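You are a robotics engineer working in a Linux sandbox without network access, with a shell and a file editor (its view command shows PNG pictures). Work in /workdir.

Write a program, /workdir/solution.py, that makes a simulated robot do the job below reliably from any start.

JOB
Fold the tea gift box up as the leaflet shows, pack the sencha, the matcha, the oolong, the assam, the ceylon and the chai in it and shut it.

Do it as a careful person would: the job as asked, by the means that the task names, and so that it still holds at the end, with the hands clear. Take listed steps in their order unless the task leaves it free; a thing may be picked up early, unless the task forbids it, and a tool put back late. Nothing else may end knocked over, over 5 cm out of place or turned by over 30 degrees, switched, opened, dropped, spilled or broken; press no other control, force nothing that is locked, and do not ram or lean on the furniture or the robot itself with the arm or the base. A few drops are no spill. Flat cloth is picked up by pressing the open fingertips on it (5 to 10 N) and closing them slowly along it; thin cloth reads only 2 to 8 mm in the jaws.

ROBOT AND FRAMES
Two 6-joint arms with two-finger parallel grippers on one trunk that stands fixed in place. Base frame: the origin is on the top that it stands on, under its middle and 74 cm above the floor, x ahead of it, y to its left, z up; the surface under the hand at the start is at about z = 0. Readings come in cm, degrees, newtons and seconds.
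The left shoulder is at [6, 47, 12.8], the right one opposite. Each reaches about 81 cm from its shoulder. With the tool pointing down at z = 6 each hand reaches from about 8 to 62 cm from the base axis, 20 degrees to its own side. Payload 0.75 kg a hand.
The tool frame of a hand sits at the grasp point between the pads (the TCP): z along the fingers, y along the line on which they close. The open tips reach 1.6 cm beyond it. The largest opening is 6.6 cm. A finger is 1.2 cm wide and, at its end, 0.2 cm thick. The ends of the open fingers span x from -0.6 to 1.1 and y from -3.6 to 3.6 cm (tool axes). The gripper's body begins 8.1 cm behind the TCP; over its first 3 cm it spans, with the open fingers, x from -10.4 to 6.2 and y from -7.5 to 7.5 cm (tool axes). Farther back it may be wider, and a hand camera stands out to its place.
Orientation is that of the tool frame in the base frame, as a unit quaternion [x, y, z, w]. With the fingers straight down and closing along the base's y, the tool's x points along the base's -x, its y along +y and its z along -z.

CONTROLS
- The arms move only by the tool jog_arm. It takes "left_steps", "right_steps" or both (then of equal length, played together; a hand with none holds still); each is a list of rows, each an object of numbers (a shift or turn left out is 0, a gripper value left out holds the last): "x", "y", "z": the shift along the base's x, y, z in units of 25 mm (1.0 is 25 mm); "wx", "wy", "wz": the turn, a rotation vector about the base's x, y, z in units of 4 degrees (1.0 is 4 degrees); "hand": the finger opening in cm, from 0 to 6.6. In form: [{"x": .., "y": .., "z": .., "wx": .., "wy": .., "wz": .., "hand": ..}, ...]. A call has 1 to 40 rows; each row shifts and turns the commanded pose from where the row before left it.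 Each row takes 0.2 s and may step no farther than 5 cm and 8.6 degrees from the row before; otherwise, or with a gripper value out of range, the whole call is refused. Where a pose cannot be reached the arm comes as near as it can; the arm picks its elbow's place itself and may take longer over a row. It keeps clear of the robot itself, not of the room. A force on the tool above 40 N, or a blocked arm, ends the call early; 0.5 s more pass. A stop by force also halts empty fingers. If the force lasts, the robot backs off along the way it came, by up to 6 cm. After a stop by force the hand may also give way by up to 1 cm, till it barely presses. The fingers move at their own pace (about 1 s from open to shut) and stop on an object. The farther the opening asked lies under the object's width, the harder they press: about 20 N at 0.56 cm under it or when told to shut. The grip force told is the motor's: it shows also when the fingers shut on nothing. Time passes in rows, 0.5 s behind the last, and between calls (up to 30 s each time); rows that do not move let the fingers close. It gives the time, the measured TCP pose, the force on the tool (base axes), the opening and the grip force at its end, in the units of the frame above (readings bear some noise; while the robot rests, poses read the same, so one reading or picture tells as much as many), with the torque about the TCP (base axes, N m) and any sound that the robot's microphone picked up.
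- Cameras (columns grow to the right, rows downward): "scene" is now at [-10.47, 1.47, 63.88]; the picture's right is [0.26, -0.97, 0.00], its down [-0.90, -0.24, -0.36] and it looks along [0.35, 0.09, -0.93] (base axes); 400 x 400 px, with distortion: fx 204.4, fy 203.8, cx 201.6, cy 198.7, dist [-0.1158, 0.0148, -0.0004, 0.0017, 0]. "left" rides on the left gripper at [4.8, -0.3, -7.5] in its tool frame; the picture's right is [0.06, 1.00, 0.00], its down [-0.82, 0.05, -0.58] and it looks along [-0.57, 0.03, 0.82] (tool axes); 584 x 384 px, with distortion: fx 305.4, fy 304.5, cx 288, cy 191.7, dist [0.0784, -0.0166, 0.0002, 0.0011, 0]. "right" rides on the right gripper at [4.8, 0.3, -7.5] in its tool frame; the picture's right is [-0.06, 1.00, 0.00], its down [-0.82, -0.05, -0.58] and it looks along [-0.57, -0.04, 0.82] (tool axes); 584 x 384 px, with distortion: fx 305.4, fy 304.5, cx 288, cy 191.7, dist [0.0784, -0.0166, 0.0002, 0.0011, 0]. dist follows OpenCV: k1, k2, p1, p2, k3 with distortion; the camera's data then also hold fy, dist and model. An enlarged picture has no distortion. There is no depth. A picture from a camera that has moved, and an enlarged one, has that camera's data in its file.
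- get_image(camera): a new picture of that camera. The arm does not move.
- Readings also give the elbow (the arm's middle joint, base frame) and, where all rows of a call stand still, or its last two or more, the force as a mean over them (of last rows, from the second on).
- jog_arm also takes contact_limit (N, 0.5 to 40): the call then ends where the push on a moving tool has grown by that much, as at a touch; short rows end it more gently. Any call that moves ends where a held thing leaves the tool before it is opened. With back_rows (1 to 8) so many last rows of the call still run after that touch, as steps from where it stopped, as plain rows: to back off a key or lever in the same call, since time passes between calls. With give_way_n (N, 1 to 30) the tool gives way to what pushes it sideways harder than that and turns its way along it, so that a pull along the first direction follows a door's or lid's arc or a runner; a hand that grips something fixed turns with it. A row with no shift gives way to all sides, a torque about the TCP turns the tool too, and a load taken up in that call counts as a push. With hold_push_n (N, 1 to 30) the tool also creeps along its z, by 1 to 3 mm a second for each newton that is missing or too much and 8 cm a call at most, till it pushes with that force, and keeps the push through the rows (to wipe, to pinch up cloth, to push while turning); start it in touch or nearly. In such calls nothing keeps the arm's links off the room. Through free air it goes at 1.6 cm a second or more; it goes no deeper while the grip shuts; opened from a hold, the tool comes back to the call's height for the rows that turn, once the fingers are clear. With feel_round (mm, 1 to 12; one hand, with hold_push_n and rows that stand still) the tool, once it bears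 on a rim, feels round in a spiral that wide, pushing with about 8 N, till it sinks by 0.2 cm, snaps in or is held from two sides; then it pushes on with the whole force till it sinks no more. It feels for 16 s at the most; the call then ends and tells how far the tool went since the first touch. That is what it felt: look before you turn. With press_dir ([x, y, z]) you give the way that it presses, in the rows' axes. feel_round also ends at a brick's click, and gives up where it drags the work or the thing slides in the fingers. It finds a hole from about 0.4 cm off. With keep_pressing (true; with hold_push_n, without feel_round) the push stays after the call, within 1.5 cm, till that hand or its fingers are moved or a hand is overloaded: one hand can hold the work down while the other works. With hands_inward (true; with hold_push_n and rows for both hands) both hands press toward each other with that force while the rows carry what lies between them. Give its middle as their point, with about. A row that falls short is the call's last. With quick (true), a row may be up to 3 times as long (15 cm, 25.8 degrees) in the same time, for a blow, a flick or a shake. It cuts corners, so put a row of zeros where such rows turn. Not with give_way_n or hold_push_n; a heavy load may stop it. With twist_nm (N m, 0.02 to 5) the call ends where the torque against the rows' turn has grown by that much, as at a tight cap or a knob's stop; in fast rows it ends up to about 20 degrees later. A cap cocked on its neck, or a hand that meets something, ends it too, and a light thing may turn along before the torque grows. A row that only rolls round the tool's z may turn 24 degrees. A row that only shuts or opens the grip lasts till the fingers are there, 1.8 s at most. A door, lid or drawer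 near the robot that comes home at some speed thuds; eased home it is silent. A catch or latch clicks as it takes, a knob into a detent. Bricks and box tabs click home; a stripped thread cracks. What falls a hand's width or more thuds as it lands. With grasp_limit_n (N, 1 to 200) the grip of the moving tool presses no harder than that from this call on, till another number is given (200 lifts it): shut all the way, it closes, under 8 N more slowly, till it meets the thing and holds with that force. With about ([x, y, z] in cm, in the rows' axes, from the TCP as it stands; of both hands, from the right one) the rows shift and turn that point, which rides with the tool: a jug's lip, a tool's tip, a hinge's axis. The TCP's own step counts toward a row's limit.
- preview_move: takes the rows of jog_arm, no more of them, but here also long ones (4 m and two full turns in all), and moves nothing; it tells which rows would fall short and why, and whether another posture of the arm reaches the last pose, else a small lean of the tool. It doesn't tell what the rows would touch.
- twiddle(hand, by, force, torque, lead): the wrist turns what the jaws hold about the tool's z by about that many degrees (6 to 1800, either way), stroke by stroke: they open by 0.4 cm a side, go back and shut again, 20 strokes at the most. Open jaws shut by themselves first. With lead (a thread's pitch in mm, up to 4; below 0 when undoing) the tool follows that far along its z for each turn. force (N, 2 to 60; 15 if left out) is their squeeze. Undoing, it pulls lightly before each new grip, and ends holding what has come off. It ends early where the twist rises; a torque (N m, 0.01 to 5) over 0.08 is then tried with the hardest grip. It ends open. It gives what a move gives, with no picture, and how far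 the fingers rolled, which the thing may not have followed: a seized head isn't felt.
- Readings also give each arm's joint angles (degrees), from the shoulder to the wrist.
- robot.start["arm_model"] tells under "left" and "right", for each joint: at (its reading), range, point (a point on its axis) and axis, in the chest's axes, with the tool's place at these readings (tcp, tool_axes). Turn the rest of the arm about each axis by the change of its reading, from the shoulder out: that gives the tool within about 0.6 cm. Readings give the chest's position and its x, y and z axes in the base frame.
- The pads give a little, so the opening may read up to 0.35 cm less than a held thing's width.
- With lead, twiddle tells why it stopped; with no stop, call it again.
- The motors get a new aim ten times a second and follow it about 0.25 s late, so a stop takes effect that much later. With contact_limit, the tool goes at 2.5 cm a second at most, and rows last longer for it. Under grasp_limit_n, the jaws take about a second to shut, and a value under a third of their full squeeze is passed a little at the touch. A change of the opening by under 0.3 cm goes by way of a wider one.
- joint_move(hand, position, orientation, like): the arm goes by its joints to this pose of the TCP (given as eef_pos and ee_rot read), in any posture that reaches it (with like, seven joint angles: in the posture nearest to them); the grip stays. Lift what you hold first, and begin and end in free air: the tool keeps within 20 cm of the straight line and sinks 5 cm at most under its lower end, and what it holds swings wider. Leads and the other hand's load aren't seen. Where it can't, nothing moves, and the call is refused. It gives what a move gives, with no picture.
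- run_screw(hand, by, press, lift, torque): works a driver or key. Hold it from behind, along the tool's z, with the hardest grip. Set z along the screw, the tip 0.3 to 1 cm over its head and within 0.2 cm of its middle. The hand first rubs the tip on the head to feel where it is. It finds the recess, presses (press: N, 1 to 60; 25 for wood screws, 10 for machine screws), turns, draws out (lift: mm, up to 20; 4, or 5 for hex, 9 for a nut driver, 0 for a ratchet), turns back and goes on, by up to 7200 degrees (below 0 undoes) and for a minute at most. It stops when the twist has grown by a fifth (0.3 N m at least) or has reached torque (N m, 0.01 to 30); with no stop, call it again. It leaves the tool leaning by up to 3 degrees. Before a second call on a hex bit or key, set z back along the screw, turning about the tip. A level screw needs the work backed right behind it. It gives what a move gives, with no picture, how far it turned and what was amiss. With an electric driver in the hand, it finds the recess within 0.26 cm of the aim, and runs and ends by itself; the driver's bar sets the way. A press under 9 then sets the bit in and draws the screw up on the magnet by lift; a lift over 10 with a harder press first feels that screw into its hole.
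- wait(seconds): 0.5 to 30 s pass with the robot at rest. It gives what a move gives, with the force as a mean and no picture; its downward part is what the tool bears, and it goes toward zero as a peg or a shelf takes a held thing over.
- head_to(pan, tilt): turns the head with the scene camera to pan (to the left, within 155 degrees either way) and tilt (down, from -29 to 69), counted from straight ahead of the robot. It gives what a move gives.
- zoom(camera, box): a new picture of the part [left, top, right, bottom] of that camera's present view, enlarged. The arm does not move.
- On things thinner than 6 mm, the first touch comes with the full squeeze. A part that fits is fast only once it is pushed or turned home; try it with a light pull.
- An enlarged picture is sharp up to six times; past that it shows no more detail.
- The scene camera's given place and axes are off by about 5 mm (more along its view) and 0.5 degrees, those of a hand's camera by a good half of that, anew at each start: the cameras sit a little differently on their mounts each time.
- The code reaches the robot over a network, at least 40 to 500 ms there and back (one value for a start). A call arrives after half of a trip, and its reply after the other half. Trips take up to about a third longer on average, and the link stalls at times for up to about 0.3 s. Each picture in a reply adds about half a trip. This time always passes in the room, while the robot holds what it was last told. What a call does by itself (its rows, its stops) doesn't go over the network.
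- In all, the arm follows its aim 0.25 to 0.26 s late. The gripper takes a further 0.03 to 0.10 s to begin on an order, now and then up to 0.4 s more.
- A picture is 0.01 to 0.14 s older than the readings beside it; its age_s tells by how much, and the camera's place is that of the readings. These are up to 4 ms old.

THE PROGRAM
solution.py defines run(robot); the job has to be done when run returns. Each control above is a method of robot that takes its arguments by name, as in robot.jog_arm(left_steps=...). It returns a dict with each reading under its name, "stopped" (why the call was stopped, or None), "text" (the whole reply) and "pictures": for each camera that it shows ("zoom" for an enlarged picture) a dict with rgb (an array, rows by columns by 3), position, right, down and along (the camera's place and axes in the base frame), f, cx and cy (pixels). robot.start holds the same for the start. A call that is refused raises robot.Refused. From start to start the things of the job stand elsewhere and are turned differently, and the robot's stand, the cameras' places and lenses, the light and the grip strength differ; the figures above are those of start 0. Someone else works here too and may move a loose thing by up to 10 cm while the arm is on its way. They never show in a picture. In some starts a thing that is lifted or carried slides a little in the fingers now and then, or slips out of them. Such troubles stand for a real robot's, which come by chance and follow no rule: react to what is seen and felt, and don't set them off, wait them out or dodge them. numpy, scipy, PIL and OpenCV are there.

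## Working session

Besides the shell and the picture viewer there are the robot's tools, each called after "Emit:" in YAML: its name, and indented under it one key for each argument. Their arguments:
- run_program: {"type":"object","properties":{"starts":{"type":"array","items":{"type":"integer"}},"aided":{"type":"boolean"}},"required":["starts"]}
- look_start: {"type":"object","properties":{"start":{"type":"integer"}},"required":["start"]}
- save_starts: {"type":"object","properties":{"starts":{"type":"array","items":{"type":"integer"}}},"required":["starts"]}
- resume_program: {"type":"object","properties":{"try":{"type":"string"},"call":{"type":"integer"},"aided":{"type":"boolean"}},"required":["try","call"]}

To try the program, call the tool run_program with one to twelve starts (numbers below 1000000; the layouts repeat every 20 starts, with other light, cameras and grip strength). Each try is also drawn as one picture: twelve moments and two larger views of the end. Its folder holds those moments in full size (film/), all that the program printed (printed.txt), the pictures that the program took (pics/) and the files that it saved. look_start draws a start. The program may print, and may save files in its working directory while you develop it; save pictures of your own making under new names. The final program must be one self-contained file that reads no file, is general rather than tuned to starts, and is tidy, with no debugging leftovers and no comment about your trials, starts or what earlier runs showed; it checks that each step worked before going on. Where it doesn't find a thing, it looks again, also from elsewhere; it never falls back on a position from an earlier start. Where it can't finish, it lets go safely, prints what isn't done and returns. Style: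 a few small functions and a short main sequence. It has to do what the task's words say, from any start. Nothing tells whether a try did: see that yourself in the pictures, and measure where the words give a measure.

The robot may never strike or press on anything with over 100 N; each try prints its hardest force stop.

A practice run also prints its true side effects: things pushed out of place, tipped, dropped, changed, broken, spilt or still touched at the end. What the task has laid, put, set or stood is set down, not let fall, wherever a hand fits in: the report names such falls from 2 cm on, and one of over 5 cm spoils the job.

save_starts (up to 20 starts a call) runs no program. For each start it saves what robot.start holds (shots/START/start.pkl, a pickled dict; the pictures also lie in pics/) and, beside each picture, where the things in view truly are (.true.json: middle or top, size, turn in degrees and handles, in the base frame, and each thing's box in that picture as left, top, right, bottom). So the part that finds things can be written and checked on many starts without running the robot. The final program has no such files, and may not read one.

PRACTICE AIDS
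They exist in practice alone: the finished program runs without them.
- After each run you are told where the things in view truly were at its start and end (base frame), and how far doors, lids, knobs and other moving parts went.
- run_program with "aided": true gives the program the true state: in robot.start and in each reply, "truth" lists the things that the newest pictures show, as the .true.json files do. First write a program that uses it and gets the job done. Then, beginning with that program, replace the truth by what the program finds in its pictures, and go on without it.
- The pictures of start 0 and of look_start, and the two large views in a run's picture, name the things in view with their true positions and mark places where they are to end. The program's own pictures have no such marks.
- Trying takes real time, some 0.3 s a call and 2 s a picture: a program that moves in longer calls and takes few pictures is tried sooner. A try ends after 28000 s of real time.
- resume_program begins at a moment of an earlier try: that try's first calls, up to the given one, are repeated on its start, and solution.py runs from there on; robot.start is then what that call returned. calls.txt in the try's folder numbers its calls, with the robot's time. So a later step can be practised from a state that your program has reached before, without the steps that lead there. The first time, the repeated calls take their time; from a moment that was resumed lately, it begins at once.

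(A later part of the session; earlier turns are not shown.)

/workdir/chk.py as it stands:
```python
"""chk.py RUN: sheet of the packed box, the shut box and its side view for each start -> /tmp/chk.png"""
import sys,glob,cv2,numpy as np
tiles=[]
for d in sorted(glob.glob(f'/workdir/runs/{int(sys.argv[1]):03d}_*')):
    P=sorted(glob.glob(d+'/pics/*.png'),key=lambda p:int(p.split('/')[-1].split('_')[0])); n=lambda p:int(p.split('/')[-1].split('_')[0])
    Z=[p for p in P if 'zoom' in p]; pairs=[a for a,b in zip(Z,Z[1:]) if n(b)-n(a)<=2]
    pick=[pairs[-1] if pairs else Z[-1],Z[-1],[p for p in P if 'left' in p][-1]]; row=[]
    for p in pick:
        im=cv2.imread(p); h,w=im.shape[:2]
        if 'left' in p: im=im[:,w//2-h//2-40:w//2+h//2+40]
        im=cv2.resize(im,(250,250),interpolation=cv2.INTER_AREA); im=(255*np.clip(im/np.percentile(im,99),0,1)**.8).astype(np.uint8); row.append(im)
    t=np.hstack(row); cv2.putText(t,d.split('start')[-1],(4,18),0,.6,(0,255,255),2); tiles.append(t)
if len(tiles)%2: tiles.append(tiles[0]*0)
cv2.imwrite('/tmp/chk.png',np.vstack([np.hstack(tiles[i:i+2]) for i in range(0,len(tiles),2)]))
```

Emit:
run_program:
  starts: [500,501,502,504,512,514,516,519]

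```text
start 500: the program ran to its end; ended at 624 s after 280 calls; force stops 0; side effects: none; picture: runs/095_start500/film.png
truly, at the start (base frame, cm): tea gift box middle [16.6, 12.4, 0.2], turned -92.0 degrees; sencha middle [3.8, 29.4, 1.0], turned -82.0 degrees; tea gift box inside top [16.7, 12.4, 0.3], turned -92.0 degrees; matcha middle [5.5, -12.2, 1.0], turned -81.0 degrees; oolong middle [11.9, 30.7, 1.0], turned -87.0 degrees; assam middle [12.4, -15.6, 1.0], turned -68.0 degrees; ceylon middle [22.6, 30.3, 1.0], turned -87.0 degrees; chai middle [21.3, -9.7, 1.0], turned -67.0 degrees; orange t-shirt middle [41.0, 52.3, 2.2], its own corners (two of the hem, then the upper outer ends) [[38.7, 57.3, 0.3], [41.6, 51.9, 0.2], [34.8, 49.1, 0.1], [52.5, 56.7, 0.2]], the middle of its top edge [44.5, 47.8, 0.2], 22% lying open; tea gift box left lid wing middle [34.4, 21.2, 0.2], turned to 0.0 degrees (shut 90.0, open 0.0); tea gift box left back ear middle [25.7, 22.5, 0.2], turned to 0.0 degrees (shut 90.0, open 0.0); tea gift box left side middle [16.9, 22.8, 0.2], turned to -0.0 degrees (shut 90.0, open 0.0); box leaflet middle [52.7, 11.2, 13.4], turned -92.0 degrees; tea gift box lid middle [33.9, 11.8, 0.2], turned to 0.0 degrees (shut 90.0, open 0.0); tea gift box back wall middle [25.5, 12.1, 0.2], turned to 0.0 degrees (shut 90.0, open 0.0); tea gift box lid flap middle [41.8, 11.6, 0.2], turned to -0.1 degrees (shut 90.0, open 0.0)
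truly, at the end (base frame, cm): tea gift box middle [12.9, 10.9, 0.2], turned -98.0 degrees; tea gift box inside top [13.1, 10.9, 0.3], turned -98.0 degrees; tea gift box left side middle [14.1, 19.0, 2.4], turned to 89.6 degrees (shut 90.0, open 0.0); tea gift box left lid wing middle [14.4, 18.3, 2.8], turned to 96.5 degrees (shut 90.0, open 0.0); orange t-shirt middle [41.0, 52.3, 2.2], its own corners (two of the hem, then the upper outer ends) [[38.7, 57.3, 0.3], [41.6, 51.9, 0.2], [34.8, 49.1, 0.1], [52.5, 56.7, 0.2]], the middle of its top edge [44.5, 47.8, 0.2], 22% lying open; tea gift box back wall middle [19.6, 10.0, 2.4], turned to 87.4 degrees (shut 90.0, open 0.0); tea gift box lid middle [13.6, 10.8, 4.4], turned to 94.7 degrees (shut 90.0, open 0.0); tea gift box wall top middle [6.6, 11.8, 4.7], turned to 85.7 degrees (shut 90.0, open 0.0); tea gift box lid flap middle [7.5, 11.7, 2.4], turned to 84.9 degrees (shut 90.0, open 0.0); tea gift box right back ear middle [18.4, 4.4, 2.4], turned to 89.4 degrees (shut 90.0, open 0.0); tea gift box inner wall middle [7.0, 11.7, 2.5], turned to 93.4 degrees (shut 90.0, open 0.0); tea gift box front wall middle [6.3, 11.8, 2.4], turned to 89.4 degrees (shut 90.0, open 0.0); tea gift box right side middle [11.8, 2.8, 2.4], turned to 89.6 degrees (shut 90.0, open 0.0); tea gift box right lid wing middle [12.4, 3.4, 2.8], turned to 96.7 degrees (shut 90.0, open 0.0); box leaflet middle [51.8, 12.1, 13.3], turned -93.0 degrees; teal shorts middle [16.4, 70.5, 1.8], its own corners (two of the hem, then the upper outer ends) [[10.8, 71.4, 0.1], [20.5, 72.1, 0.1], [27.8, 71.3, 0.2], [20.8, 67.9, 0.1]], the middle of its top edge [28.2, 65.2, 0.6], 41% lying open
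truly, parts that move: tea gift box left lid wing turns from 90 (shut) to 0 (open) degrees: 0 at the start, 0 to 172 on the way, 96.5 at the end; tea gift box left back ear turns from 90 (shut) to 0 (open) degrees: 0 at the start, -47.7 to 94.3 on the way, 89.4 at the end; tea gift box left side turns from 90 (shut) to 0 (open) degrees: -0 at the start, -0 to 151.6 on the way, 89.6 at the end; tea gift box lid turns from 90 (shut) to 0 (open) degrees: 0 at the start, -0.4 to 94.7 on the way, 94.7 at the end; tea gift box back wall turns from 90 (shut) to 0 (open) degrees: 0 at the start, -3 to 90.7 on the way, 87.4 at the end; tea gift box lid flap turns from 90 (shut) to 0 (open) degrees: -0.1 at the start, -0.1 to 120.5 on the way, 84.9 at the end; tea gift box right side turns from 90 (shut) to 0 (open) degrees: -0 at the start, -0 to 144.5 on the way, 89.6 at the end; tea gift box right front ear turns from 90 (shut) to 0 (open) degrees: -0 at the start, -22.9 to 115.6 on the way, 89.6 at the end
The box is folded, packed and shut.

start 501: the program ran to its end; ended at 642 s after 284 calls; force stops 0; side effects: none; picture: runs/095_start501/film.png
truly, at the start (base frame, cm): tea gift box middle [16.7, 9.0, 0.2], turned -87.0 degrees; sencha middle [6.4, 29.3, 1.0], turned -135.0 degrees; tea gift box inside top [16.9, 9.0, 0.3], turned -87.0 degrees; matcha middle [4.8, -11.7, 1.0], turned -106.0 degrees; oolong middle [15.0, 28.7, 1.0], turned -110.0 degrees; assam middle [11.3, -13.6, 1.0], turned -99.0 degrees; ceylon middle [24.8, 28.7, 1.0], turned -88.0 degrees; chai middle [21.3, -14.9, 1.0], turned -101.0 degrees; tea gift box right back ear middle [26.1, -0.9, 0.2], turned to 0.0 degrees (shut 90.0, open 0.0); tea gift box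 right lid wing middle [34.8, 0.6, 0.2], turned to 0.0 degrees (shut 90.0, open 0.0); tea gift box back wall middle [25.6, 9.5, 0.2], turned to 0.0 degrees (shut 90.0, open 0.0); tea gift box lid middle [34.0, 10.0, 0.2], turned to 0.0 degrees (shut 90.0, open 0.0); tea gift box right side middle [17.3, -1.4, 0.2], turned to -0.0 degrees (shut 90.0, open 0.0); tea gift box lid flap middle [41.9, 10.4, 0.2], turned to -0.1 degrees (shut 90.0, open 0.0); box leaflet middle [52.8, 11.0, 13.4], turned -87.0 degrees; orange t-shirt middle [41.0, 52.4, 2.2], its own corners (two of the hem, then the upper outer ends) [[38.6, 57.4, 0.3], [41.6, 51.9, 0.2], [34.8, 49.1, 0.1], [52.5, 56.7, 0.2]], the middle of its top edge [44.5, 47.8, 0.2], 22% lying open
truly, at the end (base frame, cm): tea gift box middle [13.2, 10.2, 0.2], turned -100.0 degrees; tea gift box inside top [13.3, 10.2, 0.3], turned -100.0 degrees; tea gift box left side middle [14.6, 18.3, 2.4], turned to 89.6 degrees (shut 90.0, open 0.0); tea gift box left lid wing middle [15.0, 17.7, 2.8], turned to 93.0 degrees (shut 90.0, open 0.0); orange t-shirt middle [41.0, 52.4, 2.2], its own corners (two of the hem, then the upper outer ends) [[38.6, 57.4, 0.3], [41.6, 51.9, 0.2], [34.8, 49.1, 0.1], [52.5, 56.7, 0.2]], the middle of its top edge [44.5, 47.8, 0.2], 22% lying open; tea gift box lid middle [13.9, 10.1, 4.5], turned to 93.9 degrees (shut 90.0, open 0.0); tea gift box back wall middle [19.8, 9.1, 2.4], turned to 87.3 degrees (shut 90.0, open 0.0); tea gift box wall top middle [6.9, 11.3, 4.7], turned to 85.0 degrees (shut 90.0, open 0.0); tea gift box lid flap middle [7.7, 11.2, 2.6], turned to 85.7 degrees (shut 90.0, open 0.0); tea gift box inner wall middle [7.3, 11.3, 2.5], turned to 94.0 degrees (shut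 90.0, open 0.0); tea gift box front wall middle [6.6, 11.4, 2.4], turned to 89.4 degrees (shut 90.0, open 0.0); tea gift box right back ear middle [18.4, 3.6, 2.4], turned to 89.6 degrees (shut 90.0, open 0.0); tea gift box right side middle [11.7, 2.2, 2.4], turned to 89.6 degrees (shut 90.0, open 0.0); tea gift box right lid wing middle [12.3, 2.8, 2.8], turned to 96.6 degrees (shut 90.0, open 0.0); box leaflet middle [52.2, 11.1, 13.3], turned -87.0 degrees; teal shorts middle [16.3, 70.5, 1.8], its own corners (two of the hem, then the upper outer ends) [[10.8, 71.4, 0.1], [20.4, 72.1, 0.1], [27.8, 71.3, 0.2], [20.8, 67.9, 0.1]], the middle of its top edge [28.2, 65.2, 0.6], 41% lying open
truly, parts that move: tea gift box right back ear turns from 90 (shut) to 0 (open) degrees: 0 at the start, -13.4 to 95.5 on the way, 89.6 at the end; tea gift box right lid wing turns from 90 (shut) to 0 (open) degrees: 0 at the start, 0 to 172 on the way, 96.6 at the end; tea gift box back wall turns from 90 (shut) to 0 (open) degrees: 0 at the start, -2.4 to 90.7 on the way, 87.3 at the end; tea gift box lid turns from 90 (shut) to 0 (open) degrees: 0 at the start, -0.5 to 93.9 on the way, 93.9 at the end; tea gift box right side turns from 90 (shut) to 0 (open) degrees: -0 at the start, -0 to 140.9 on the way, 89.6 at the end; tea gift box lid flap turns from 90 (shut) to 0 (open) degrees: -0.1 at the start, -0.1 to 122.6 on the way, 85.7 at the end; tea gift box left side turns from 90 (shut) to 0 (open) degrees: -0 at the start, -0 to 148.9 on the way, 89.6 at the end; tea gift box right front ear turns from 90 (shut) to 0 (open) degrees: -0 at the start, -13.4 to 103.9 on the way, 89.6 at the end
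The box is folded, packed and shut.

start 502: the program ran to its end; ended at 593 s after 293 calls; force stops 0; side effects: none; picture: runs/095_start502/film.png
truly, at the start (base frame, cm): tea gift box middle [16.7, 5.4, 0.2], turned -91.0 degrees; sencha middle [5.3, 26.4, 1.0], turned -97.0 degrees; tea gift box inside top [16.8, 5.4, 0.3], turned -91.0 degrees; matcha middle [4.4, -10.5, 1.0], turned -111.0 degrees; oolong middle [12.0, 27.4, 1.0], turned -90.0 degrees; assam middle [10.9, -14.1, 1.0], turned -83.0 degrees; ceylon middle [23.8, 27.2, 1.0], turned -76.0 degrees; chai middle [21.9, -13.2, 1.0], turned -77.0 degrees; orange t-shirt middle [41.0, 52.3, 2.2], its own corners (two of the hem, then the upper outer ends) [[38.7, 57.3, 0.3], [41.6, 51.9, 0.2], [34.8, 49.1, 0.1], [52.5, 56.7, 0.2]], the middle of its top edge [44.5, 47.8, 0.2], 22% lying open; tea gift box left back ear middle [25.8, 15.6, 0.2], turned to 0.0 degrees (shut 90.0, open 0.0); tea gift box left lid wing middle [34.5, 14.4, 0.2], turned to 0.0 degrees (shut 90.0, open 0.0); tea gift box left side middle [16.9, 15.8, 0.2], turned to -0.0 degrees (shut 90.0, open 0.0)
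truly, at the end (base frame, cm): tea gift box middle [13.3, 8.3, 0.2], turned -98.0 degrees; tea gift box inside top [13.5, 8.3, 0.3], turned -98.0 degrees; tea gift box left side middle [14.4, 16.4, 2.4], turned to 89.5 degrees (shut 90.0, open 0.0); tea gift box left lid wing middle [14.8, 15.7, 2.8], turned to 94.7 degrees (shut 90.0, open 0.0); tea gift box left back ear middle [20.4, 13.0, 2.4], turned to 89.4 degrees (shut 90.0, open 0.0); orange t-shirt middle [41.0, 52.3, 2.2], its own corners (two of the hem, then the upper outer ends) [[38.7, 57.3, 0.3], [41.6, 51.9, 0.2], [34.8, 49.1, 0.1], [52.5, 56.7, 0.2]], the middle of its top edge [44.5, 47.8, 0.2], 22% lying open; tea gift box right back ear middle [18.8, 1.8, 2.4], turned to 89.4 degrees (shut 90.0, open 0.0); tea gift box back wall middle [20.0, 7.3, 2.4], turned to 87.3 degrees (shut 90.0, open 0.0); tea gift box right side middle [12.1, 0.2, 2.4], turned to 89.5 degrees (shut 90.0, open 0.0); tea gift box right lid wing middle [12.7, 0.8, 2.9], turned to 96.2 degrees (shut 90.0, open 0.0); tea gift box lid middle [14.0, 8.2, 4.5], turned to 93.9 degrees (shut 90.0, open 0.0); tea gift box wall top middle [7.0, 9.2, 4.7], turned to 87.1 degrees (shut 90.0, open 0.0); tea gift box lid flap middle [7.8, 9.1, 2.6], turned to 85.7 degrees (shut 90.0, open 0.0); tea gift box inner wall middle [7.4, 9.1, 2.5], turned to 92.0 degrees (shut 90.0, open 0.0); tea gift box front wall middle [6.7, 9.2, 2.4], turned to 89.3 degrees (shut 90.0, open 0.0); teal shorts middle [16.4, 70.5, 1.8], its own corners (two of the hem, then the upper outer ends) [[10.8, 71.4, 0.1], [20.5, 72.1, 0.1], [27.8, 71.3, 0.2], [20.8, 67.9, 0.1]], the middle of its top edge [28.2, 65.2, 0.6], 41% lying open
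truly, parts that move: tea gift box left back ear turns from 90 (shut) to 0 (open) degrees: 0 at the start, -27.9 to 93.9 on the way, 89.4 at the end; tea gift box left lid wing turns from 90 (shut) to 0 (open) degrees: 0 at the start, 0 to 169.9 on the way, 94.7 at the end; tea gift box left side turns from 90 (shut) to 0 (open) degrees: -0 at the start, -0 to 146.1 on the way, 89.5 at the end; tea gift box right side turns from 90 (shut) to 0 (open) degrees: -0 at the start, -0 to 139.8 on the way, 89.5 at the end; tea gift box right front ear turns from 90 (shut) to 0 (open) degrees: -0 at the start, -11.1 to 105.4 on the way, 89.6 at the end; tea gift box left front ear turns from 90 (shut) to 0 (open) degrees: -0 at the start, -27.6 to 114.8 on the way, 89.6 at the end; tea gift box right back ear turns from 90 (shut) to 0 (open) degrees: 0 at the start, -11 to 94.9 on the way, 89.4 at the end; tea gift box front wall turns from 90 (shut) to 0 (open) degrees: -0 at the start, -0 to 90.5 on the way, 89.3 at the end
The box is folded, packed and shut.

start 504: the program ran to its end; ended at 627 s after 286 calls; force stops 0; side effects: none; picture: runs/095_start504/film.png
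truly, at the start (base frame, cm): tea gift box middle [17.0, 12.6, 0.2], turned -99.0 degrees; sencha middle [3.3, 30.6, 1.0], turned -120.0 degrees; tea gift box inside top [17.2, 12.6, 0.3], turned -99.0 degrees; matcha middle [4.3, -11.2, 1.0], turned -93.0 degrees; oolong middle [14.0, 30.2, 1.0], turned -107.0 degrees; assam middle [11.0, -11.3, 1.0], turned -81.0 degrees; ceylon middle [22.3, 29.3, 1.0], turned -107.0 degrees; chai middle [19.3, -9.5, 1.0], turned -67.0 degrees; orange t-shirt middle [41.0, 52.3, 2.2], its own corners (two of the hem, then the upper outer ends) [[38.7, 57.3, 0.3], [41.6, 51.9, 0.2], [34.8, 49.1, 0.1], [52.5, 56.7, 0.2]], the middle of its top edge [44.5, 47.8, 0.2], 22% lying open; tea gift box left back ear middle [27.4, 21.5, 0.2], turned to 0.0 degrees (shut 90.0, open 0.0); tea gift box left lid wing middle [35.9, 19.1, 0.2], turned to 0.0 degrees (shut 90.0, open 0.0); tea gift box left side middle [18.7, 22.9, 0.2], turned to -0.0 degrees (shut 90.0, open 0.0); tea gift box left front ear middle [9.6, 24.4, 0.2], turned to -0.0 degrees (shut 90.0, open 0.0); tea gift box back wall middle [25.8, 11.2, 0.2], turned to 0.0 degrees (shut 90.0, open 0.0); tea gift box lid middle [34.1, 9.8, 0.2], turned to 0.0 degrees (shut 90.0, open 0.0); box leaflet middle [52.7, 6.8, 13.4], turned -99.0 degrees
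truly, at the end (base frame, cm): tea gift box middle [14.4, 9.7, 0.2], turned -96.0 degrees; tea gift box inside top [14.6, 9.7, 0.3], turned -96.0 degrees; tea gift box left side middle [15.2, 17.8, 2.4], turned to 89.6 degrees (shut 90.0, open 0.0); tea gift box left lid wing middle [15.6, 17.3, 2.8], turned to 91.3 degrees (shut 90.0, open 0.0); orange t-shirt middle [41.0, 52.3, 2.2], its own corners (two of the hem, then the upper outer ends) [[38.7, 57.3, 0.3], [41.6, 51.9, 0.2], [34.8, 49.1, 0.1], [52.5, 56.7, 0.2]], the middle of its top edge [44.5, 47.8, 0.2], 22% lying open; tea gift box back wall middle [21.1, 9.0, 2.4], turned to 87.4 degrees (shut 90.0, open 0.0); tea gift box lid middle [15.1, 9.6, 4.4], turned to 94.5 degrees (shut 90.0, open 0.0); tea gift box right back ear middle [20.1, 3.5, 2.4], turned to 90.2 degrees (shut 90.0, open 0.0); tea gift box right side middle [13.6, 1.6, 2.4], turned to 89.6 degrees (shut 90.0, open 0.0); tea gift box wall top middle [8.1, 10.3, 4.7], turned to 86.1 degrees (shut 90.0, open 0.0); tea gift box right lid wing middle [14.1, 2.1, 2.8], turned to 94.8 degrees (shut 90.0, open 0.0); tea gift box lid flap middle [8.9, 10.2, 2.4], turned to 85.2 degrees (shut 90.0, open 0.0); tea gift box inner wall middle [8.4, 10.3, 2.5], turned to 93.0 degrees (shut 90.0, open 0.0); tea gift box front wall middle [7.7, 10.3, 2.4], turned to 89.4 degrees (shut 90.0, open 0.0); box leaflet middle [54.0, 8.6, 13.3], turned -98.0 degrees; teal shorts middle [16.4, 70.5, 1.8], its own corners (two of the hem, then the upper outer ends) [[10.8, 71.4, 0.1], [20.5, 72.1, 0.1], [27.8, 71.3, 0.2], [20.8, 67.9, 0.1]], the middle of its top edge [28.2, 65.2, 0.6], 41% lying open
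truly, parts that move: tea gift box left back ear turns from 90 (shut) to 0 (open) degrees: 0 at the start, -28.1 to 94 on the way, 90.3 at the end; tea gift box left lid wing turns from 90 (shut) to 0 (open) degrees: 0 at the start, 0 to 164.2 on the way, 91.3 at the end; tea gift box left side turns from 90 (shut) to 0 (open) degrees: -0 at the start, -0 to 146.8 on the way, 89.6 at the end; tea gift box left front ear turns from 90 (shut) to 0 (open) degrees: -0 at the start, -27.9 to 115.3 on the way, 89.6 at the end; tea gift box back wall turns from 90 (shut) to 0 (open) degrees: 0 at the start, -3.1 to 90.7 on the way, 87.4 at the end; tea gift box lid turns from 90 (shut) to 0 (open) degrees: 0 at the start, -0.9 to 94.5 on the way, 94.5 at the end; tea gift box right side turns from 90 (shut) to 0 (open) degrees: -0 at the start, -0 to 142.1 on the way, 89.6 at the end; tea gift box right front ear turns from 90 (shut) to 0 (open) degrees: -0 at the start, -16.6 to 103.6 on the way, 89.6 at the end
The box is folded, packed and shut.

start 512: the program ran to its end; ended at 610 s after 287 calls; force stops 0; side effects: none; picture: runs/095_start512/film.png
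truly, at the start (base frame, cm): tea gift box middle [16.9, 8.3, 0.2], turned -96.0 degrees; sencha middle [6.3, 29.7, 1.0], turned -136.0 degrees; tea gift box inside top [17.0, 8.3, 0.3], turned -96.0 degrees; matcha middle [6.0, -10.7, 1.0], turned -81.0 degrees; oolong middle [14.6, 30.6, 1.0], turned -64.0 degrees; assam middle [14.4, -9.8, 1.0], turned -93.0 degrees; ceylon middle [20.7, 26.5, 1.0], turned -86.0 degrees; chai middle [22.0, -12.4, 1.0], turned -82.0 degrees; orange t-shirt middle [41.0, 52.3, 2.2], its own corners (two of the hem, then the upper outer ends) [[38.7, 57.3, 0.3], [41.6, 51.9, 0.2], [34.8, 49.1, 0.1], [52.5, 56.7, 0.2]], the middle of its top edge [44.5, 47.8, 0.2], 22% lying open; tea gift box left lid wing middle [35.4, 15.6, 0.2], turned to 0.0 degrees (shut 90.0, open 0.0); tea gift box left back ear middle [26.8, 17.6, 0.2], turned to 0.0 degrees (shut 90.0, open 0.0); tea gift box left side middle [18.0, 18.6, 0.2], turned to -0.0 degrees (shut 90.0, open 0.0); teal shorts middle [16.4, 70.5, 1.8], its own corners (two of the hem, then the upper outer ends) [[10.8, 71.4, 0.1], [20.5, 72.1, 0.1], [27.8, 71.3, 0.2], [20.8, 67.9, 0.1]], the middle of its top edge [28.2, 65.2, 0.6], 41% lying open; box leaflet middle [52.8, 4.2, 13.4], turned -96.0 degrees
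truly, at the end (base frame, cm): tea gift box middle [13.8, 10.2, 0.2], turned -97.0 degrees; tea gift box inside top [14.0, 10.2, 0.3], turned -97.0 degrees; tea gift box left side middle [14.9, 18.3, 2.4], turned to 89.6 degrees (shut 90.0, open 0.0); tea gift box left lid wing middle [15.3, 17.6, 2.8], turned to 96.6 degrees (shut 90.0, open 0.0); tea gift box left back ear middle [20.8, 15.0, 2.4], turned to 90.2 degrees (shut 90.0, open 0.0); orange t-shirt middle [41.0, 52.3, 2.2], its own corners (two of the hem, then the upper outer ends) [[38.7, 57.3, 0.3], [41.6, 51.9, 0.2], [34.8, 49.1, 0.1], [52.5, 56.7, 0.2]], the middle of its top edge [44.5, 47.8, 0.2], 22% lying open; tea gift box back wall middle [20.5, 9.3, 2.4], turned to 87.4 degrees (shut 90.0, open 0.0); tea gift box lid middle [14.5, 10.1, 4.5], turned to 94.3 degrees (shut 90.0, open 0.0); tea gift box wall top middle [7.5, 11.0, 4.7], turned to 84.4 degrees (shut 90.0, open 0.0); tea gift box lid flap middle [8.4, 10.9, 2.5], turned to 85.4 degrees (shut 90.0, open 0.0); tea gift box inner wall middle [7.9, 11.0, 2.5], turned to 94.6 degrees (shut 90.0, open 0.0); tea gift box front wall middle [7.2, 11.1, 2.4], turned to 89.4 degrees (shut 90.0, open 0.0); tea gift box right back ear middle [19.4, 3.8, 2.4], turned to 90.1 degrees (shut 90.0, open 0.0); tea gift box right side middle [12.8, 2.1, 2.4], turned to 89.6 degrees (shut 90.0, open 0.0); tea gift box right lid wing middle [13.3, 2.7, 2.8], turned to 96.6 degrees (shut 90.0, open 0.0); teal shorts middle [16.4, 70.5, 1.8], its own corners (two of the hem, then the upper outer ends) [[10.8, 71.4, 0.1], [20.5, 72.1, 0.1], [27.8, 71.3, 0.2], [20.8, 67.9, 0.1]], the middle of its top edge [28.2, 65.2, 0.6], 41% lying open
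truly, parts that move: tea gift box left lid wing turns from 90 (shut) to 0 (open) degrees: 0 at the start, 0 to 172 on the way, 96.6 at the end; tea gift box left back ear turns from 90 (shut) to 0 (open) degrees: 0 at the start, -27.9 to 94.5 on the way, 90.2 at the end; tea gift box left side turns from 90 (shut) to 0 (open) degrees: -0 at the start, -0 to 146.8 on the way, 89.6 at the end; tea gift box right side turns from 90 (shut) to 0 (open) degrees: -0 at the start, -0 to 141.8 on the way, 89.6 at the end; tea gift box right front ear turns from 90 (shut) to 0 (open) degrees: -0 at the start, -15.8 to 103.2 on the way, 89.6 at the end; tea gift box left front ear turns from 90 (shut) to 0 (open) degrees: -0 at the start, -27.9 to 114.4 on the way, 89.6 at the end; tea gift box right back ear turns from 90 (shut) to 0 (open) degrees: 0 at the start, -15.7 to 92.4 on the way, 90.1 at the end; tea gift box front wall turns from 90 (shut) to 0 (open) degrees: -0 at the start, -0 to 90.5 on the way, 89.4 at the end
The box is folded, packed and shut.

start 514: the program ran to its end; ended at 606 s after 292 calls; force stops 0; side effects: none; picture: runs/095_start514/film.png
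truly, at the start (base frame, cm): tea gift box middle [16.9, 9.9, 0.2], turned -91.0 degrees; sencha middle [2.6, 27.0, 1.0], turned -78.0 degrees; tea gift box inside top [17.1, 9.9, 0.3], turned -91.0 degrees; matcha middle [3.1, -9.6, 1.0], turned -95.0 degrees; oolong middle [12.0, 29.4, 1.0], turned -89.0 degrees; assam middle [13.9, -14.5, 1.0], turned -84.0 degrees; ceylon middle [21.6, 30.4, 1.0], turned -107.0 degrees; chai middle [22.4, -12.3, 1.0], turned -114.0 degrees; tea gift box right back ear middle [25.6, -0.6, 0.2], turned to 0.0 degrees (shut 90.0, open 0.0); tea gift box right lid wing middle [34.4, 0.4, 0.2], turned to 0.0 degrees (shut 90.0, open 0.0); tea gift box back wall middle [25.8, 9.8, 0.2], turned to 0.0 degrees (shut 90.0, open 0.0); tea gift box lid middle [34.2, 9.7, 0.2], turned to 0.0 degrees (shut 90.0, open 0.0); tea gift box right side middle [16.8, -0.5, 0.2], turned to -0.0 degrees (shut 90.0, open 0.0); tea gift box lid flap middle [42.2, 9.7, 0.2], turned to -0.1 degrees (shut 90.0, open 0.0); box leaflet middle [53.1, 9.5, 13.4], turned -91.0 degrees; tea gift box left lid wing middle [34.6, 19.1, 0.2], turned to 0.0 degrees (shut 90.0, open 0.0)
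truly, at the end (base frame, cm): tea gift box middle [13.9, 9.3, 0.2], turned -96.0 degrees; tea gift box inside top [14.1, 9.3, 0.3], turned -96.0 degrees; tea gift box left side middle [14.7, 17.4, 2.4], turned to 89.6 degrees (shut 90.0, open 0.0); tea gift box left lid wing middle [15.2, 16.8, 2.8], turned to 94.3 degrees (shut 90.0, open 0.0); tea gift box left back ear middle [20.8, 14.2, 2.4], turned to 89.7 degrees (shut 90.0, open 0.0); orange t-shirt middle [41.0, 52.3, 2.2], its own corners (two of the hem, then the upper outer ends) [[38.7, 57.3, 0.3], [41.6, 51.9, 0.2], [34.8, 49.1, 0.1], [52.5, 56.7, 0.2]], the middle of its top edge [44.5, 47.8, 0.2], 22% lying open; tea gift box back wall middle [20.6, 8.6, 2.4], turned to 87.4 degrees (shut 90.0, open 0.0); tea gift box lid middle [14.6, 9.2, 4.5], turned to 94.4 degrees (shut 90.0, open 0.0); tea gift box right back ear middle [19.6, 3.0, 2.4], turned to 89.7 degrees (shut 90.0, open 0.0); tea gift box right side middle [13.1, 1.2, 2.4], turned to 89.6 degrees (shut 90.0, open 0.0); tea gift box right lid wing middle [13.6, 1.7, 2.8], turned to 93.3 degrees (shut 90.0, open 0.0); tea gift box wall top middle [7.6, 9.9, 4.7], turned to 88.1 degrees (shut 90.0, open 0.0); tea gift box lid flap middle [8.4, 9.8, 2.5], turned to 85.2 degrees (shut 90.0, open 0.0); tea gift box inner wall middle [8.0, 9.9, 2.5], turned to 91.0 degrees (shut 90.0, open 0.0); tea gift box front wall middle [7.3, 10.0, 2.4], turned to 89.3 degrees (shut 90.0, open 0.0); box leaflet middle [52.2, 9.8, 13.3], turned -92.0 degrees
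truly, parts that move: tea gift box right back ear turns from 90 (shut) to 0 (open) degrees: 0 at the start, -18.3 to 95.3 on the way, 89.7 at the end; tea gift box right lid wing turns from 90 (shut) to 0 (open) degrees: 0 at the start, 0 to 167.6 on the way, 93.3 at the end; tea gift box back wall turns from 90 (shut) to 0 (open) degrees: 0 at the start, -2.6 to 90.7 on the way, 87.4 at the end; tea gift box lid turns from 90 (shut) to 0 (open) degrees: 0 at the start, -0.6 to 94.4 on the way, 94.4 at the end; tea gift box right side turns from 90 (shut) to 0 (open) degrees: -0 at the start, -0 to 142.7 on the way, 89.6 at the end; tea gift box lid flap turns from 90 (shut) to 0 (open) degrees: -0.1 at the start, -0.1 to 118 on the way, 85.2 at the end; tea gift box left lid wing turns from 90 (shut) to 0 (open) degrees: 0 at the start, 0 to 169.6 on the way, 94.3 at the end; tea gift box left side turns from 90 (shut) to 0 (open) degrees: -0 at the start, -0 to 149.1 on the way, 89.6 at the end
The box is folded, packed and shut.

start 516: the program ran to its end; ended at 603 s after 289 calls; force stops 0; side effects: none; picture: runs/095_start516/film.png
truly, at the start (base frame, cm): tea gift box middle [17.1, 9.4, 0.2], turned -94.0 degrees; sencha middle [7.4, 27.8, 1.0], turned -94.0 degrees; tea gift box inside top [17.3, 9.3, 0.3], turned -94.0 degrees; matcha middle [3.7, -16.4, 1.0], turned -121.0 degrees; oolong middle [13.0, 26.1, 1.0], turned -92.0 degrees; assam middle [14.3, -10.9, 1.0], turned -114.0 degrees; ceylon middle [22.3, 29.2, 1.0], turned -103.0 degrees; chai middle [24.1, -11.7, 1.0], turned -109.0 degrees; orange t-shirt middle [41.0, 52.3, 2.2], its own corners (two of the hem, then the upper outer ends) [[38.7, 57.3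, 0.3], [41.6, 51.9, 0.2], [34.8, 49.1, 0.1], [52.5, 56.7, 0.2]], the middle of its top edge [44.5, 47.8, 0.2], 22% lying open; tea gift box left back ear middle [26.8, 19.0, 0.2], turned to 0.0 degrees (shut 90.0, open 0.0); tea gift box left side middle [17.9, 19.7, 0.2], turned to -0.0 degrees (shut 90.0, open 0.0); tea gift box left lid wing middle [35.4, 17.3, 0.2], turned to 0.0 degrees (shut 90.0, open 0.0); tea gift box left front ear middle [8.8, 20.4, 0.2], turned to -0.0 degrees (shut 90.0, open 0.0); tea gift box back wall middle [26.0, 8.7, 0.2], turned to 0.0 degrees (shut 90.0, open 0.0); tea gift box lid middle [34.4, 8.0, 0.2], turned to 0.0 degrees (shut 90.0, open 0.0)
truly, at the end (base frame, cm): tea gift box middle [14.7, 9.1, 0.2], turned -93.0 degrees; tea gift box inside top [14.9, 9.1, 0.3], turned -93.0 degrees; tea gift box left side middle [15.2, 17.2, 2.4], turned to 89.4 degrees (shut 90.0, open 0.0); tea gift box left lid wing middle [15.6, 16.6, 2.9], turned to 94.5 degrees (shut 90.0, open 0.0); orange t-shirt middle [41.0, 52.3, 2.2], its own corners (two of the hem, then the upper outer ends) [[38.7, 57.3, 0.3], [41.6, 51.9, 0.2], [34.8, 49.1, 0.1], [52.5, 56.7, 0.2]], the middle of its top edge [44.5, 47.8, 0.2], 22% lying open; tea gift box back wall middle [21.5, 8.7, 2.4], turned to 87.3 degrees (shut 90.0, open 0.0); tea gift box lid middle [15.4, 9.0, 4.5], turned to 93.8 degrees (shut 90.0, open 0.0); tea gift box right side middle [14.2, 0.9, 2.4], turned to 89.4 degrees (shut 90.0, open 0.0); tea gift box right back ear middle [20.7, 3.1, 2.4], turned to 89.6 degrees (shut 90.0, open 0.0); tea gift box right lid wing middle [14.7, 1.5, 2.9], turned to 95.9 degrees (shut 90.0, open 0.0); tea gift box wall top middle [8.4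, 9.5, 4.7], turned to 86.1 degrees (shut 90.0, open 0.0); tea gift box lid flap middle [9.2, 9.4, 2.6], turned to 85.8 degrees (shut 90.0, open 0.0); tea gift box inner wall middle [8.8, 9.4, 2.5], turned to 93.0 degrees (shut 90.0, open 0.0); tea gift box front wall middle [8.1, 9.5, 2.4], turned to 89.4 degrees (shut 90.0, open 0.0); box leaflet middle [53.7, 9.1, 13.3], turned -95.0 degrees; teal shorts middle [16.4, 70.5, 1.8], its own corners (two of the hem, then the upper outer ends) [[10.8, 71.4, 0.1], [20.5, 72.1, 0.1], [27.8, 71.3, 0.2], [20.8, 67.9, 0.1]], the middle of its top edge [28.2, 65.2, 0.6], 41% lying open
truly, parts that move: tea gift box left back ear turns from 90 (shut) to 0 (open) degrees: 0 at the start, -27.9 to 94.2 on the way, 89.6 at the end; tea gift box left side turns from 90 (shut) to 0 (open) degrees: -0 at the start, -0 to 146.7 on the way, 89.4 at the end; tea gift box left lid wing turns from 90 (shut) to 0 (open) degrees: 0 at the start, 0 to 169.4 on the way, 94.5 at the end; tea gift box left front ear turns from 90 (shut) to 0 (open) degrees: -0 at the start, -27.9 to 114.9 on the way, 89.6 at the end; tea gift box back wall turns from 90 (shut) to 0 (open) degrees: 0 at the start, -2.4 to 90.7 on the way, 87.3 at the end; tea gift box lid turns from 90 (shut) to 0 (open) degrees: 0 at the start, -0.3 to 93.8 on the way, 93.8 at the end; tea gift box right side turns from 90 (shut) to 0 (open) degrees: -0 at the start, -0 to 143.7 on the way, 89.4 at the end; tea gift box right front ear turns from 90 (shut) to 0 (open) degrees: -0 at the start, -20.8 to 115.7 on the way, 89.6 at the end
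The box is folded, packed and shut.

start 519: the program ran to its end; ended at 658 s after 286 calls; force stops 0; side effects: none; picture: runs/095_start519/film.png
truly, at the start (base frame, cm): tea gift box middle [17.0, 12.0, 0.2], turned -90.0 degrees; sencha middle [4.1, 28.8, 1.0], turned -78.0 degrees; tea gift box inside top [17.2, 12.0, 0.3], turned -90.0 degrees; matcha middle [4.3, -9.8, 1.0], turned -133.0 degrees; oolong middle [11.0, 30.8, 1.0], turned -69.0 degrees; assam middle [13.5, -10.3, 1.0], turned -88.0 degrees; ceylon middle [24.2, 29.9, 1.0], turned -94.0 degrees; chai middle [23.3, -10.5, 1.0], turned -100.0 degrees; tea gift box left back ear middle [25.9, 22.3, 0.2], turned to 0.0 degrees (shut 90.0, open 0.0); tea gift box left side middle [17.0, 22.4, 0.2], turned to -0.0 degrees (shut 90.0, open 0.0); tea gift box left lid wing middle [34.6, 21.2, 0.2], turned to 0.0 degrees (shut 90.0, open 0.0); orange t-shirt middle [41.0, 52.3, 2.2], its own corners (two of the hem, then the upper outer ends) [[38.7, 57.3, 0.3], [41.6, 51.9, 0.2], [34.8, 49.1, 0.1], [52.5, 56.7, 0.2]], the middle of its top edge [44.5, 47.8, 0.2], 22% lying open; tea gift box left front ear middle [7.9, 22.4, 0.2], turned to -0.0 degrees (shut 90.0, open 0.0); tea gift box back wall middle [25.9, 11.9, 0.2], turned to 0.0 degrees (shut 90.0, open 0.0); tea gift box lid middle [34.3, 11.9, 0.2], turned to 0.0 degrees (shut 90.0, open 0.0); box leaflet middle [53.2, 11.8, 13.4], turned -90.0 degrees
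truly, at the end (base frame, cm): tea gift box middle [11.7, 10.0, 0.2], turned -92.0 degrees; tea gift box inside top [11.9, 10.0, 0.3], turned -92.0 degrees; tea gift box left lid wing middle [12.4, 17.6, 2.8], turned to 92.4 degrees (shut 90.0, open 0.0); tea gift box left side middle [12.0, 18.1, 2.4], turned to 89.5 degrees (shut 90.0, open 0.0); tea gift box back wall middle [18.5, 9.8, 2.4], turned to 88.0 degrees (shut 90.0, open 0.0); orange t-shirt middle [41.0, 52.3, 2.2], its own corners (two of the hem, then the upper outer ends) [[38.7, 57.3, 0.3], [41.6, 51.9, 0.2], [34.8, 49.1, 0.1], [52.5, 56.7, 0.2]], the middle of its top edge [44.5, 47.8, 0.2], 22% lying open; tea gift box lid middle [12.4, 10.0, 4.4], turned to 93.9 degrees (shut 90.0, open 0.0); tea gift box wall top middle [5.4, 10.2, 4.7], turned to 86.6 degrees (shut 90.0, open 0.0); tea gift box right side middle [11.5, 1.8, 2.4], turned to 89.5 degrees (shut 90.0, open 0.0); tea gift box right back ear middle [17.9, 4.2, 2.4], turned to 89.4 degrees (shut 90.0, open 0.0); tea gift box lid flap middle [6.2, 10.1, 2.4], turned to 85.8 degrees (shut 90.0, open 0.0); tea gift box right lid wing middle [12.0, 2.4, 2.8], turned to 95.8 degrees (shut 90.0, open 0.0); tea gift box inner wall middle [5.8, 10.1, 2.5], turned to 92.5 degrees (shut 90.0, open 0.0); tea gift box front wall middle [5.1, 10.2, 2.4], turned to 89.3 degrees (shut 90.0, open 0.0); box leaflet middle [52.3, 12.4, 13.3], turned -92.0 degrees; teal shorts middle [16.4, 70.5, 1.8], its own corners (two of the hem, then the upper outer ends) [[10.8, 71.4, 0.1], [20.5, 72.1, 0.1], [27.8, 71.3, 0.2], [20.8, 67.9, 0.1]], the middle of its top edge [28.2, 65.2, 0.6], 41% lying open
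truly, parts that move: tea gift box left back ear turns from 90 (shut) to 0 (open) degrees: 0 at the start, -24.9 to 94.2 on the way, 89.4 at the end; tea gift box left side turns from 90 (shut) to 0 (open) degrees: -0 at the start, -0 to 145 on the way, 89.5 at the end; tea gift box left lid wing turns from 90 (shut) to 0 (open) degrees: 0 at the start, 0 to 165.5 on the way, 92.4 at the end; tea gift box left front ear turns from 90 (shut) to 0 (open) degrees: -0 at the start, -24.6 to 115.3 on the way, 89.6 at the end; tea gift box back wall turns from 90 (shut) to 0 (open) degrees: 0 at the start, -3 to 90.7 on the way, 88 at the end; tea gift box lid turns from 90 (shut) to 0 (open) degrees: 0 at the start, -0.4 to 93.9 on the way, 93.9 at the end; tea gift box right side turns from 90 (shut) to 0 (open) degrees: -0 at the start, -0 to 143.5 on the way, 89.5 at the end; tea gift box right front ear turns from 90 (shut) to 0 (open) degrees: -0 at the start, -20.4 to 116.1 on the way, 89.6 at the end
The box is folded, packed and shut.
```

```bash
cd /workdir && python3 chk.py 095 && cmp solution.py old/final_v093.py && cmp solution.py runs/095_start519/solution.py && cmp solution.py runs/094_start211/solution.py && echo same && cat runs/09[45]_*/printed.txt | sort | uniq -c
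```

```text
same
     20 The box is folded, packed and shut.
```

View /tmp/chk.png

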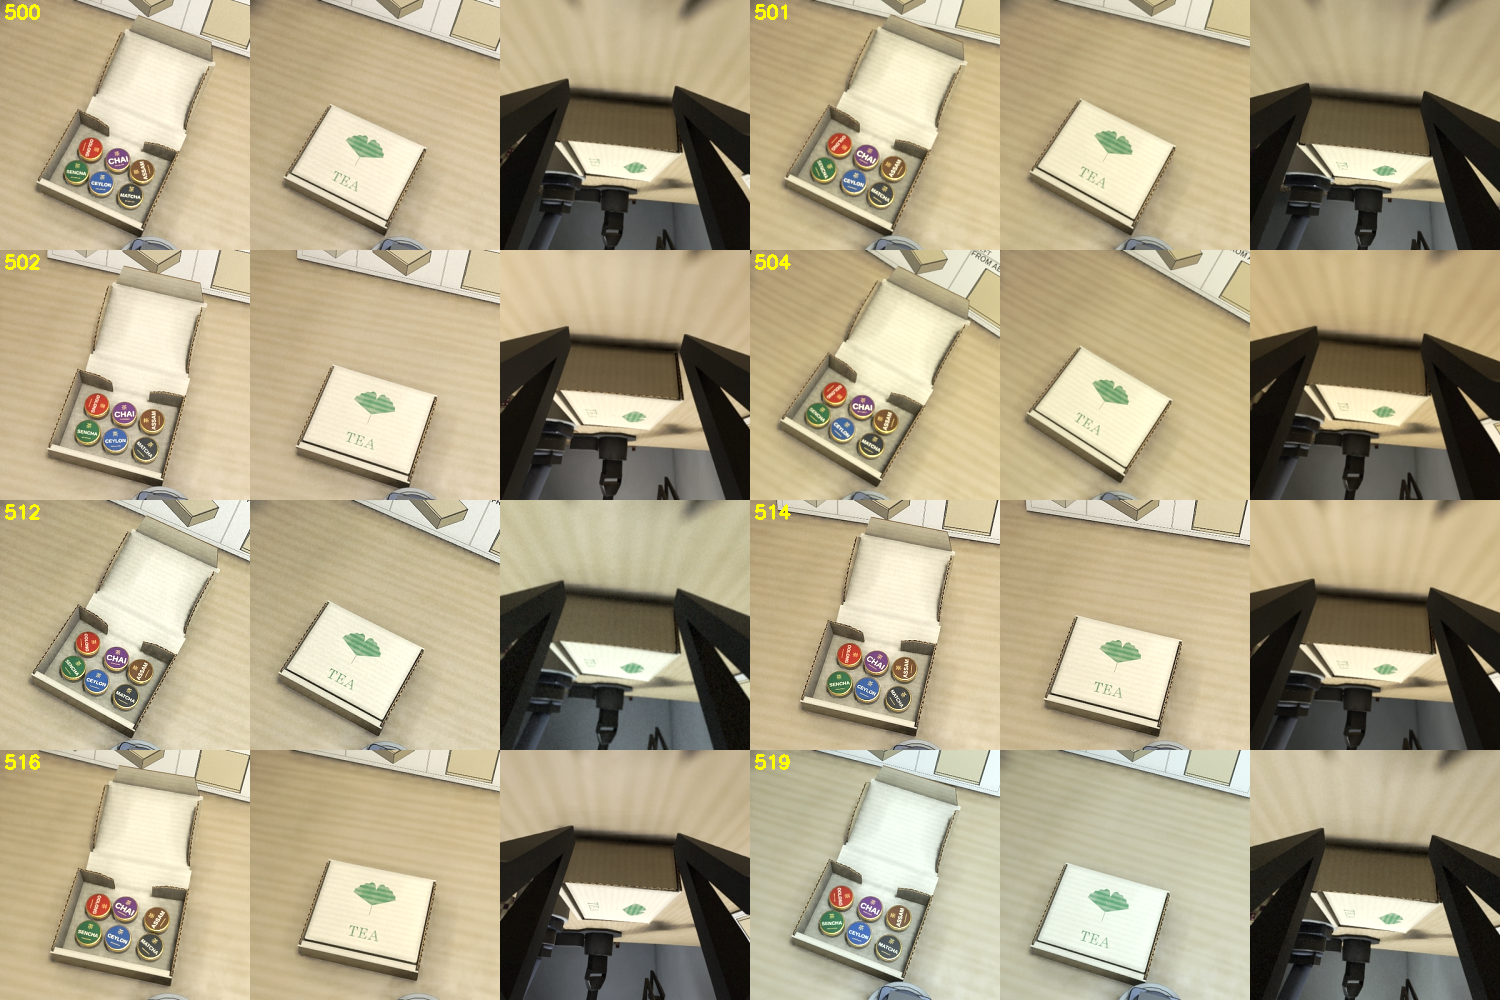

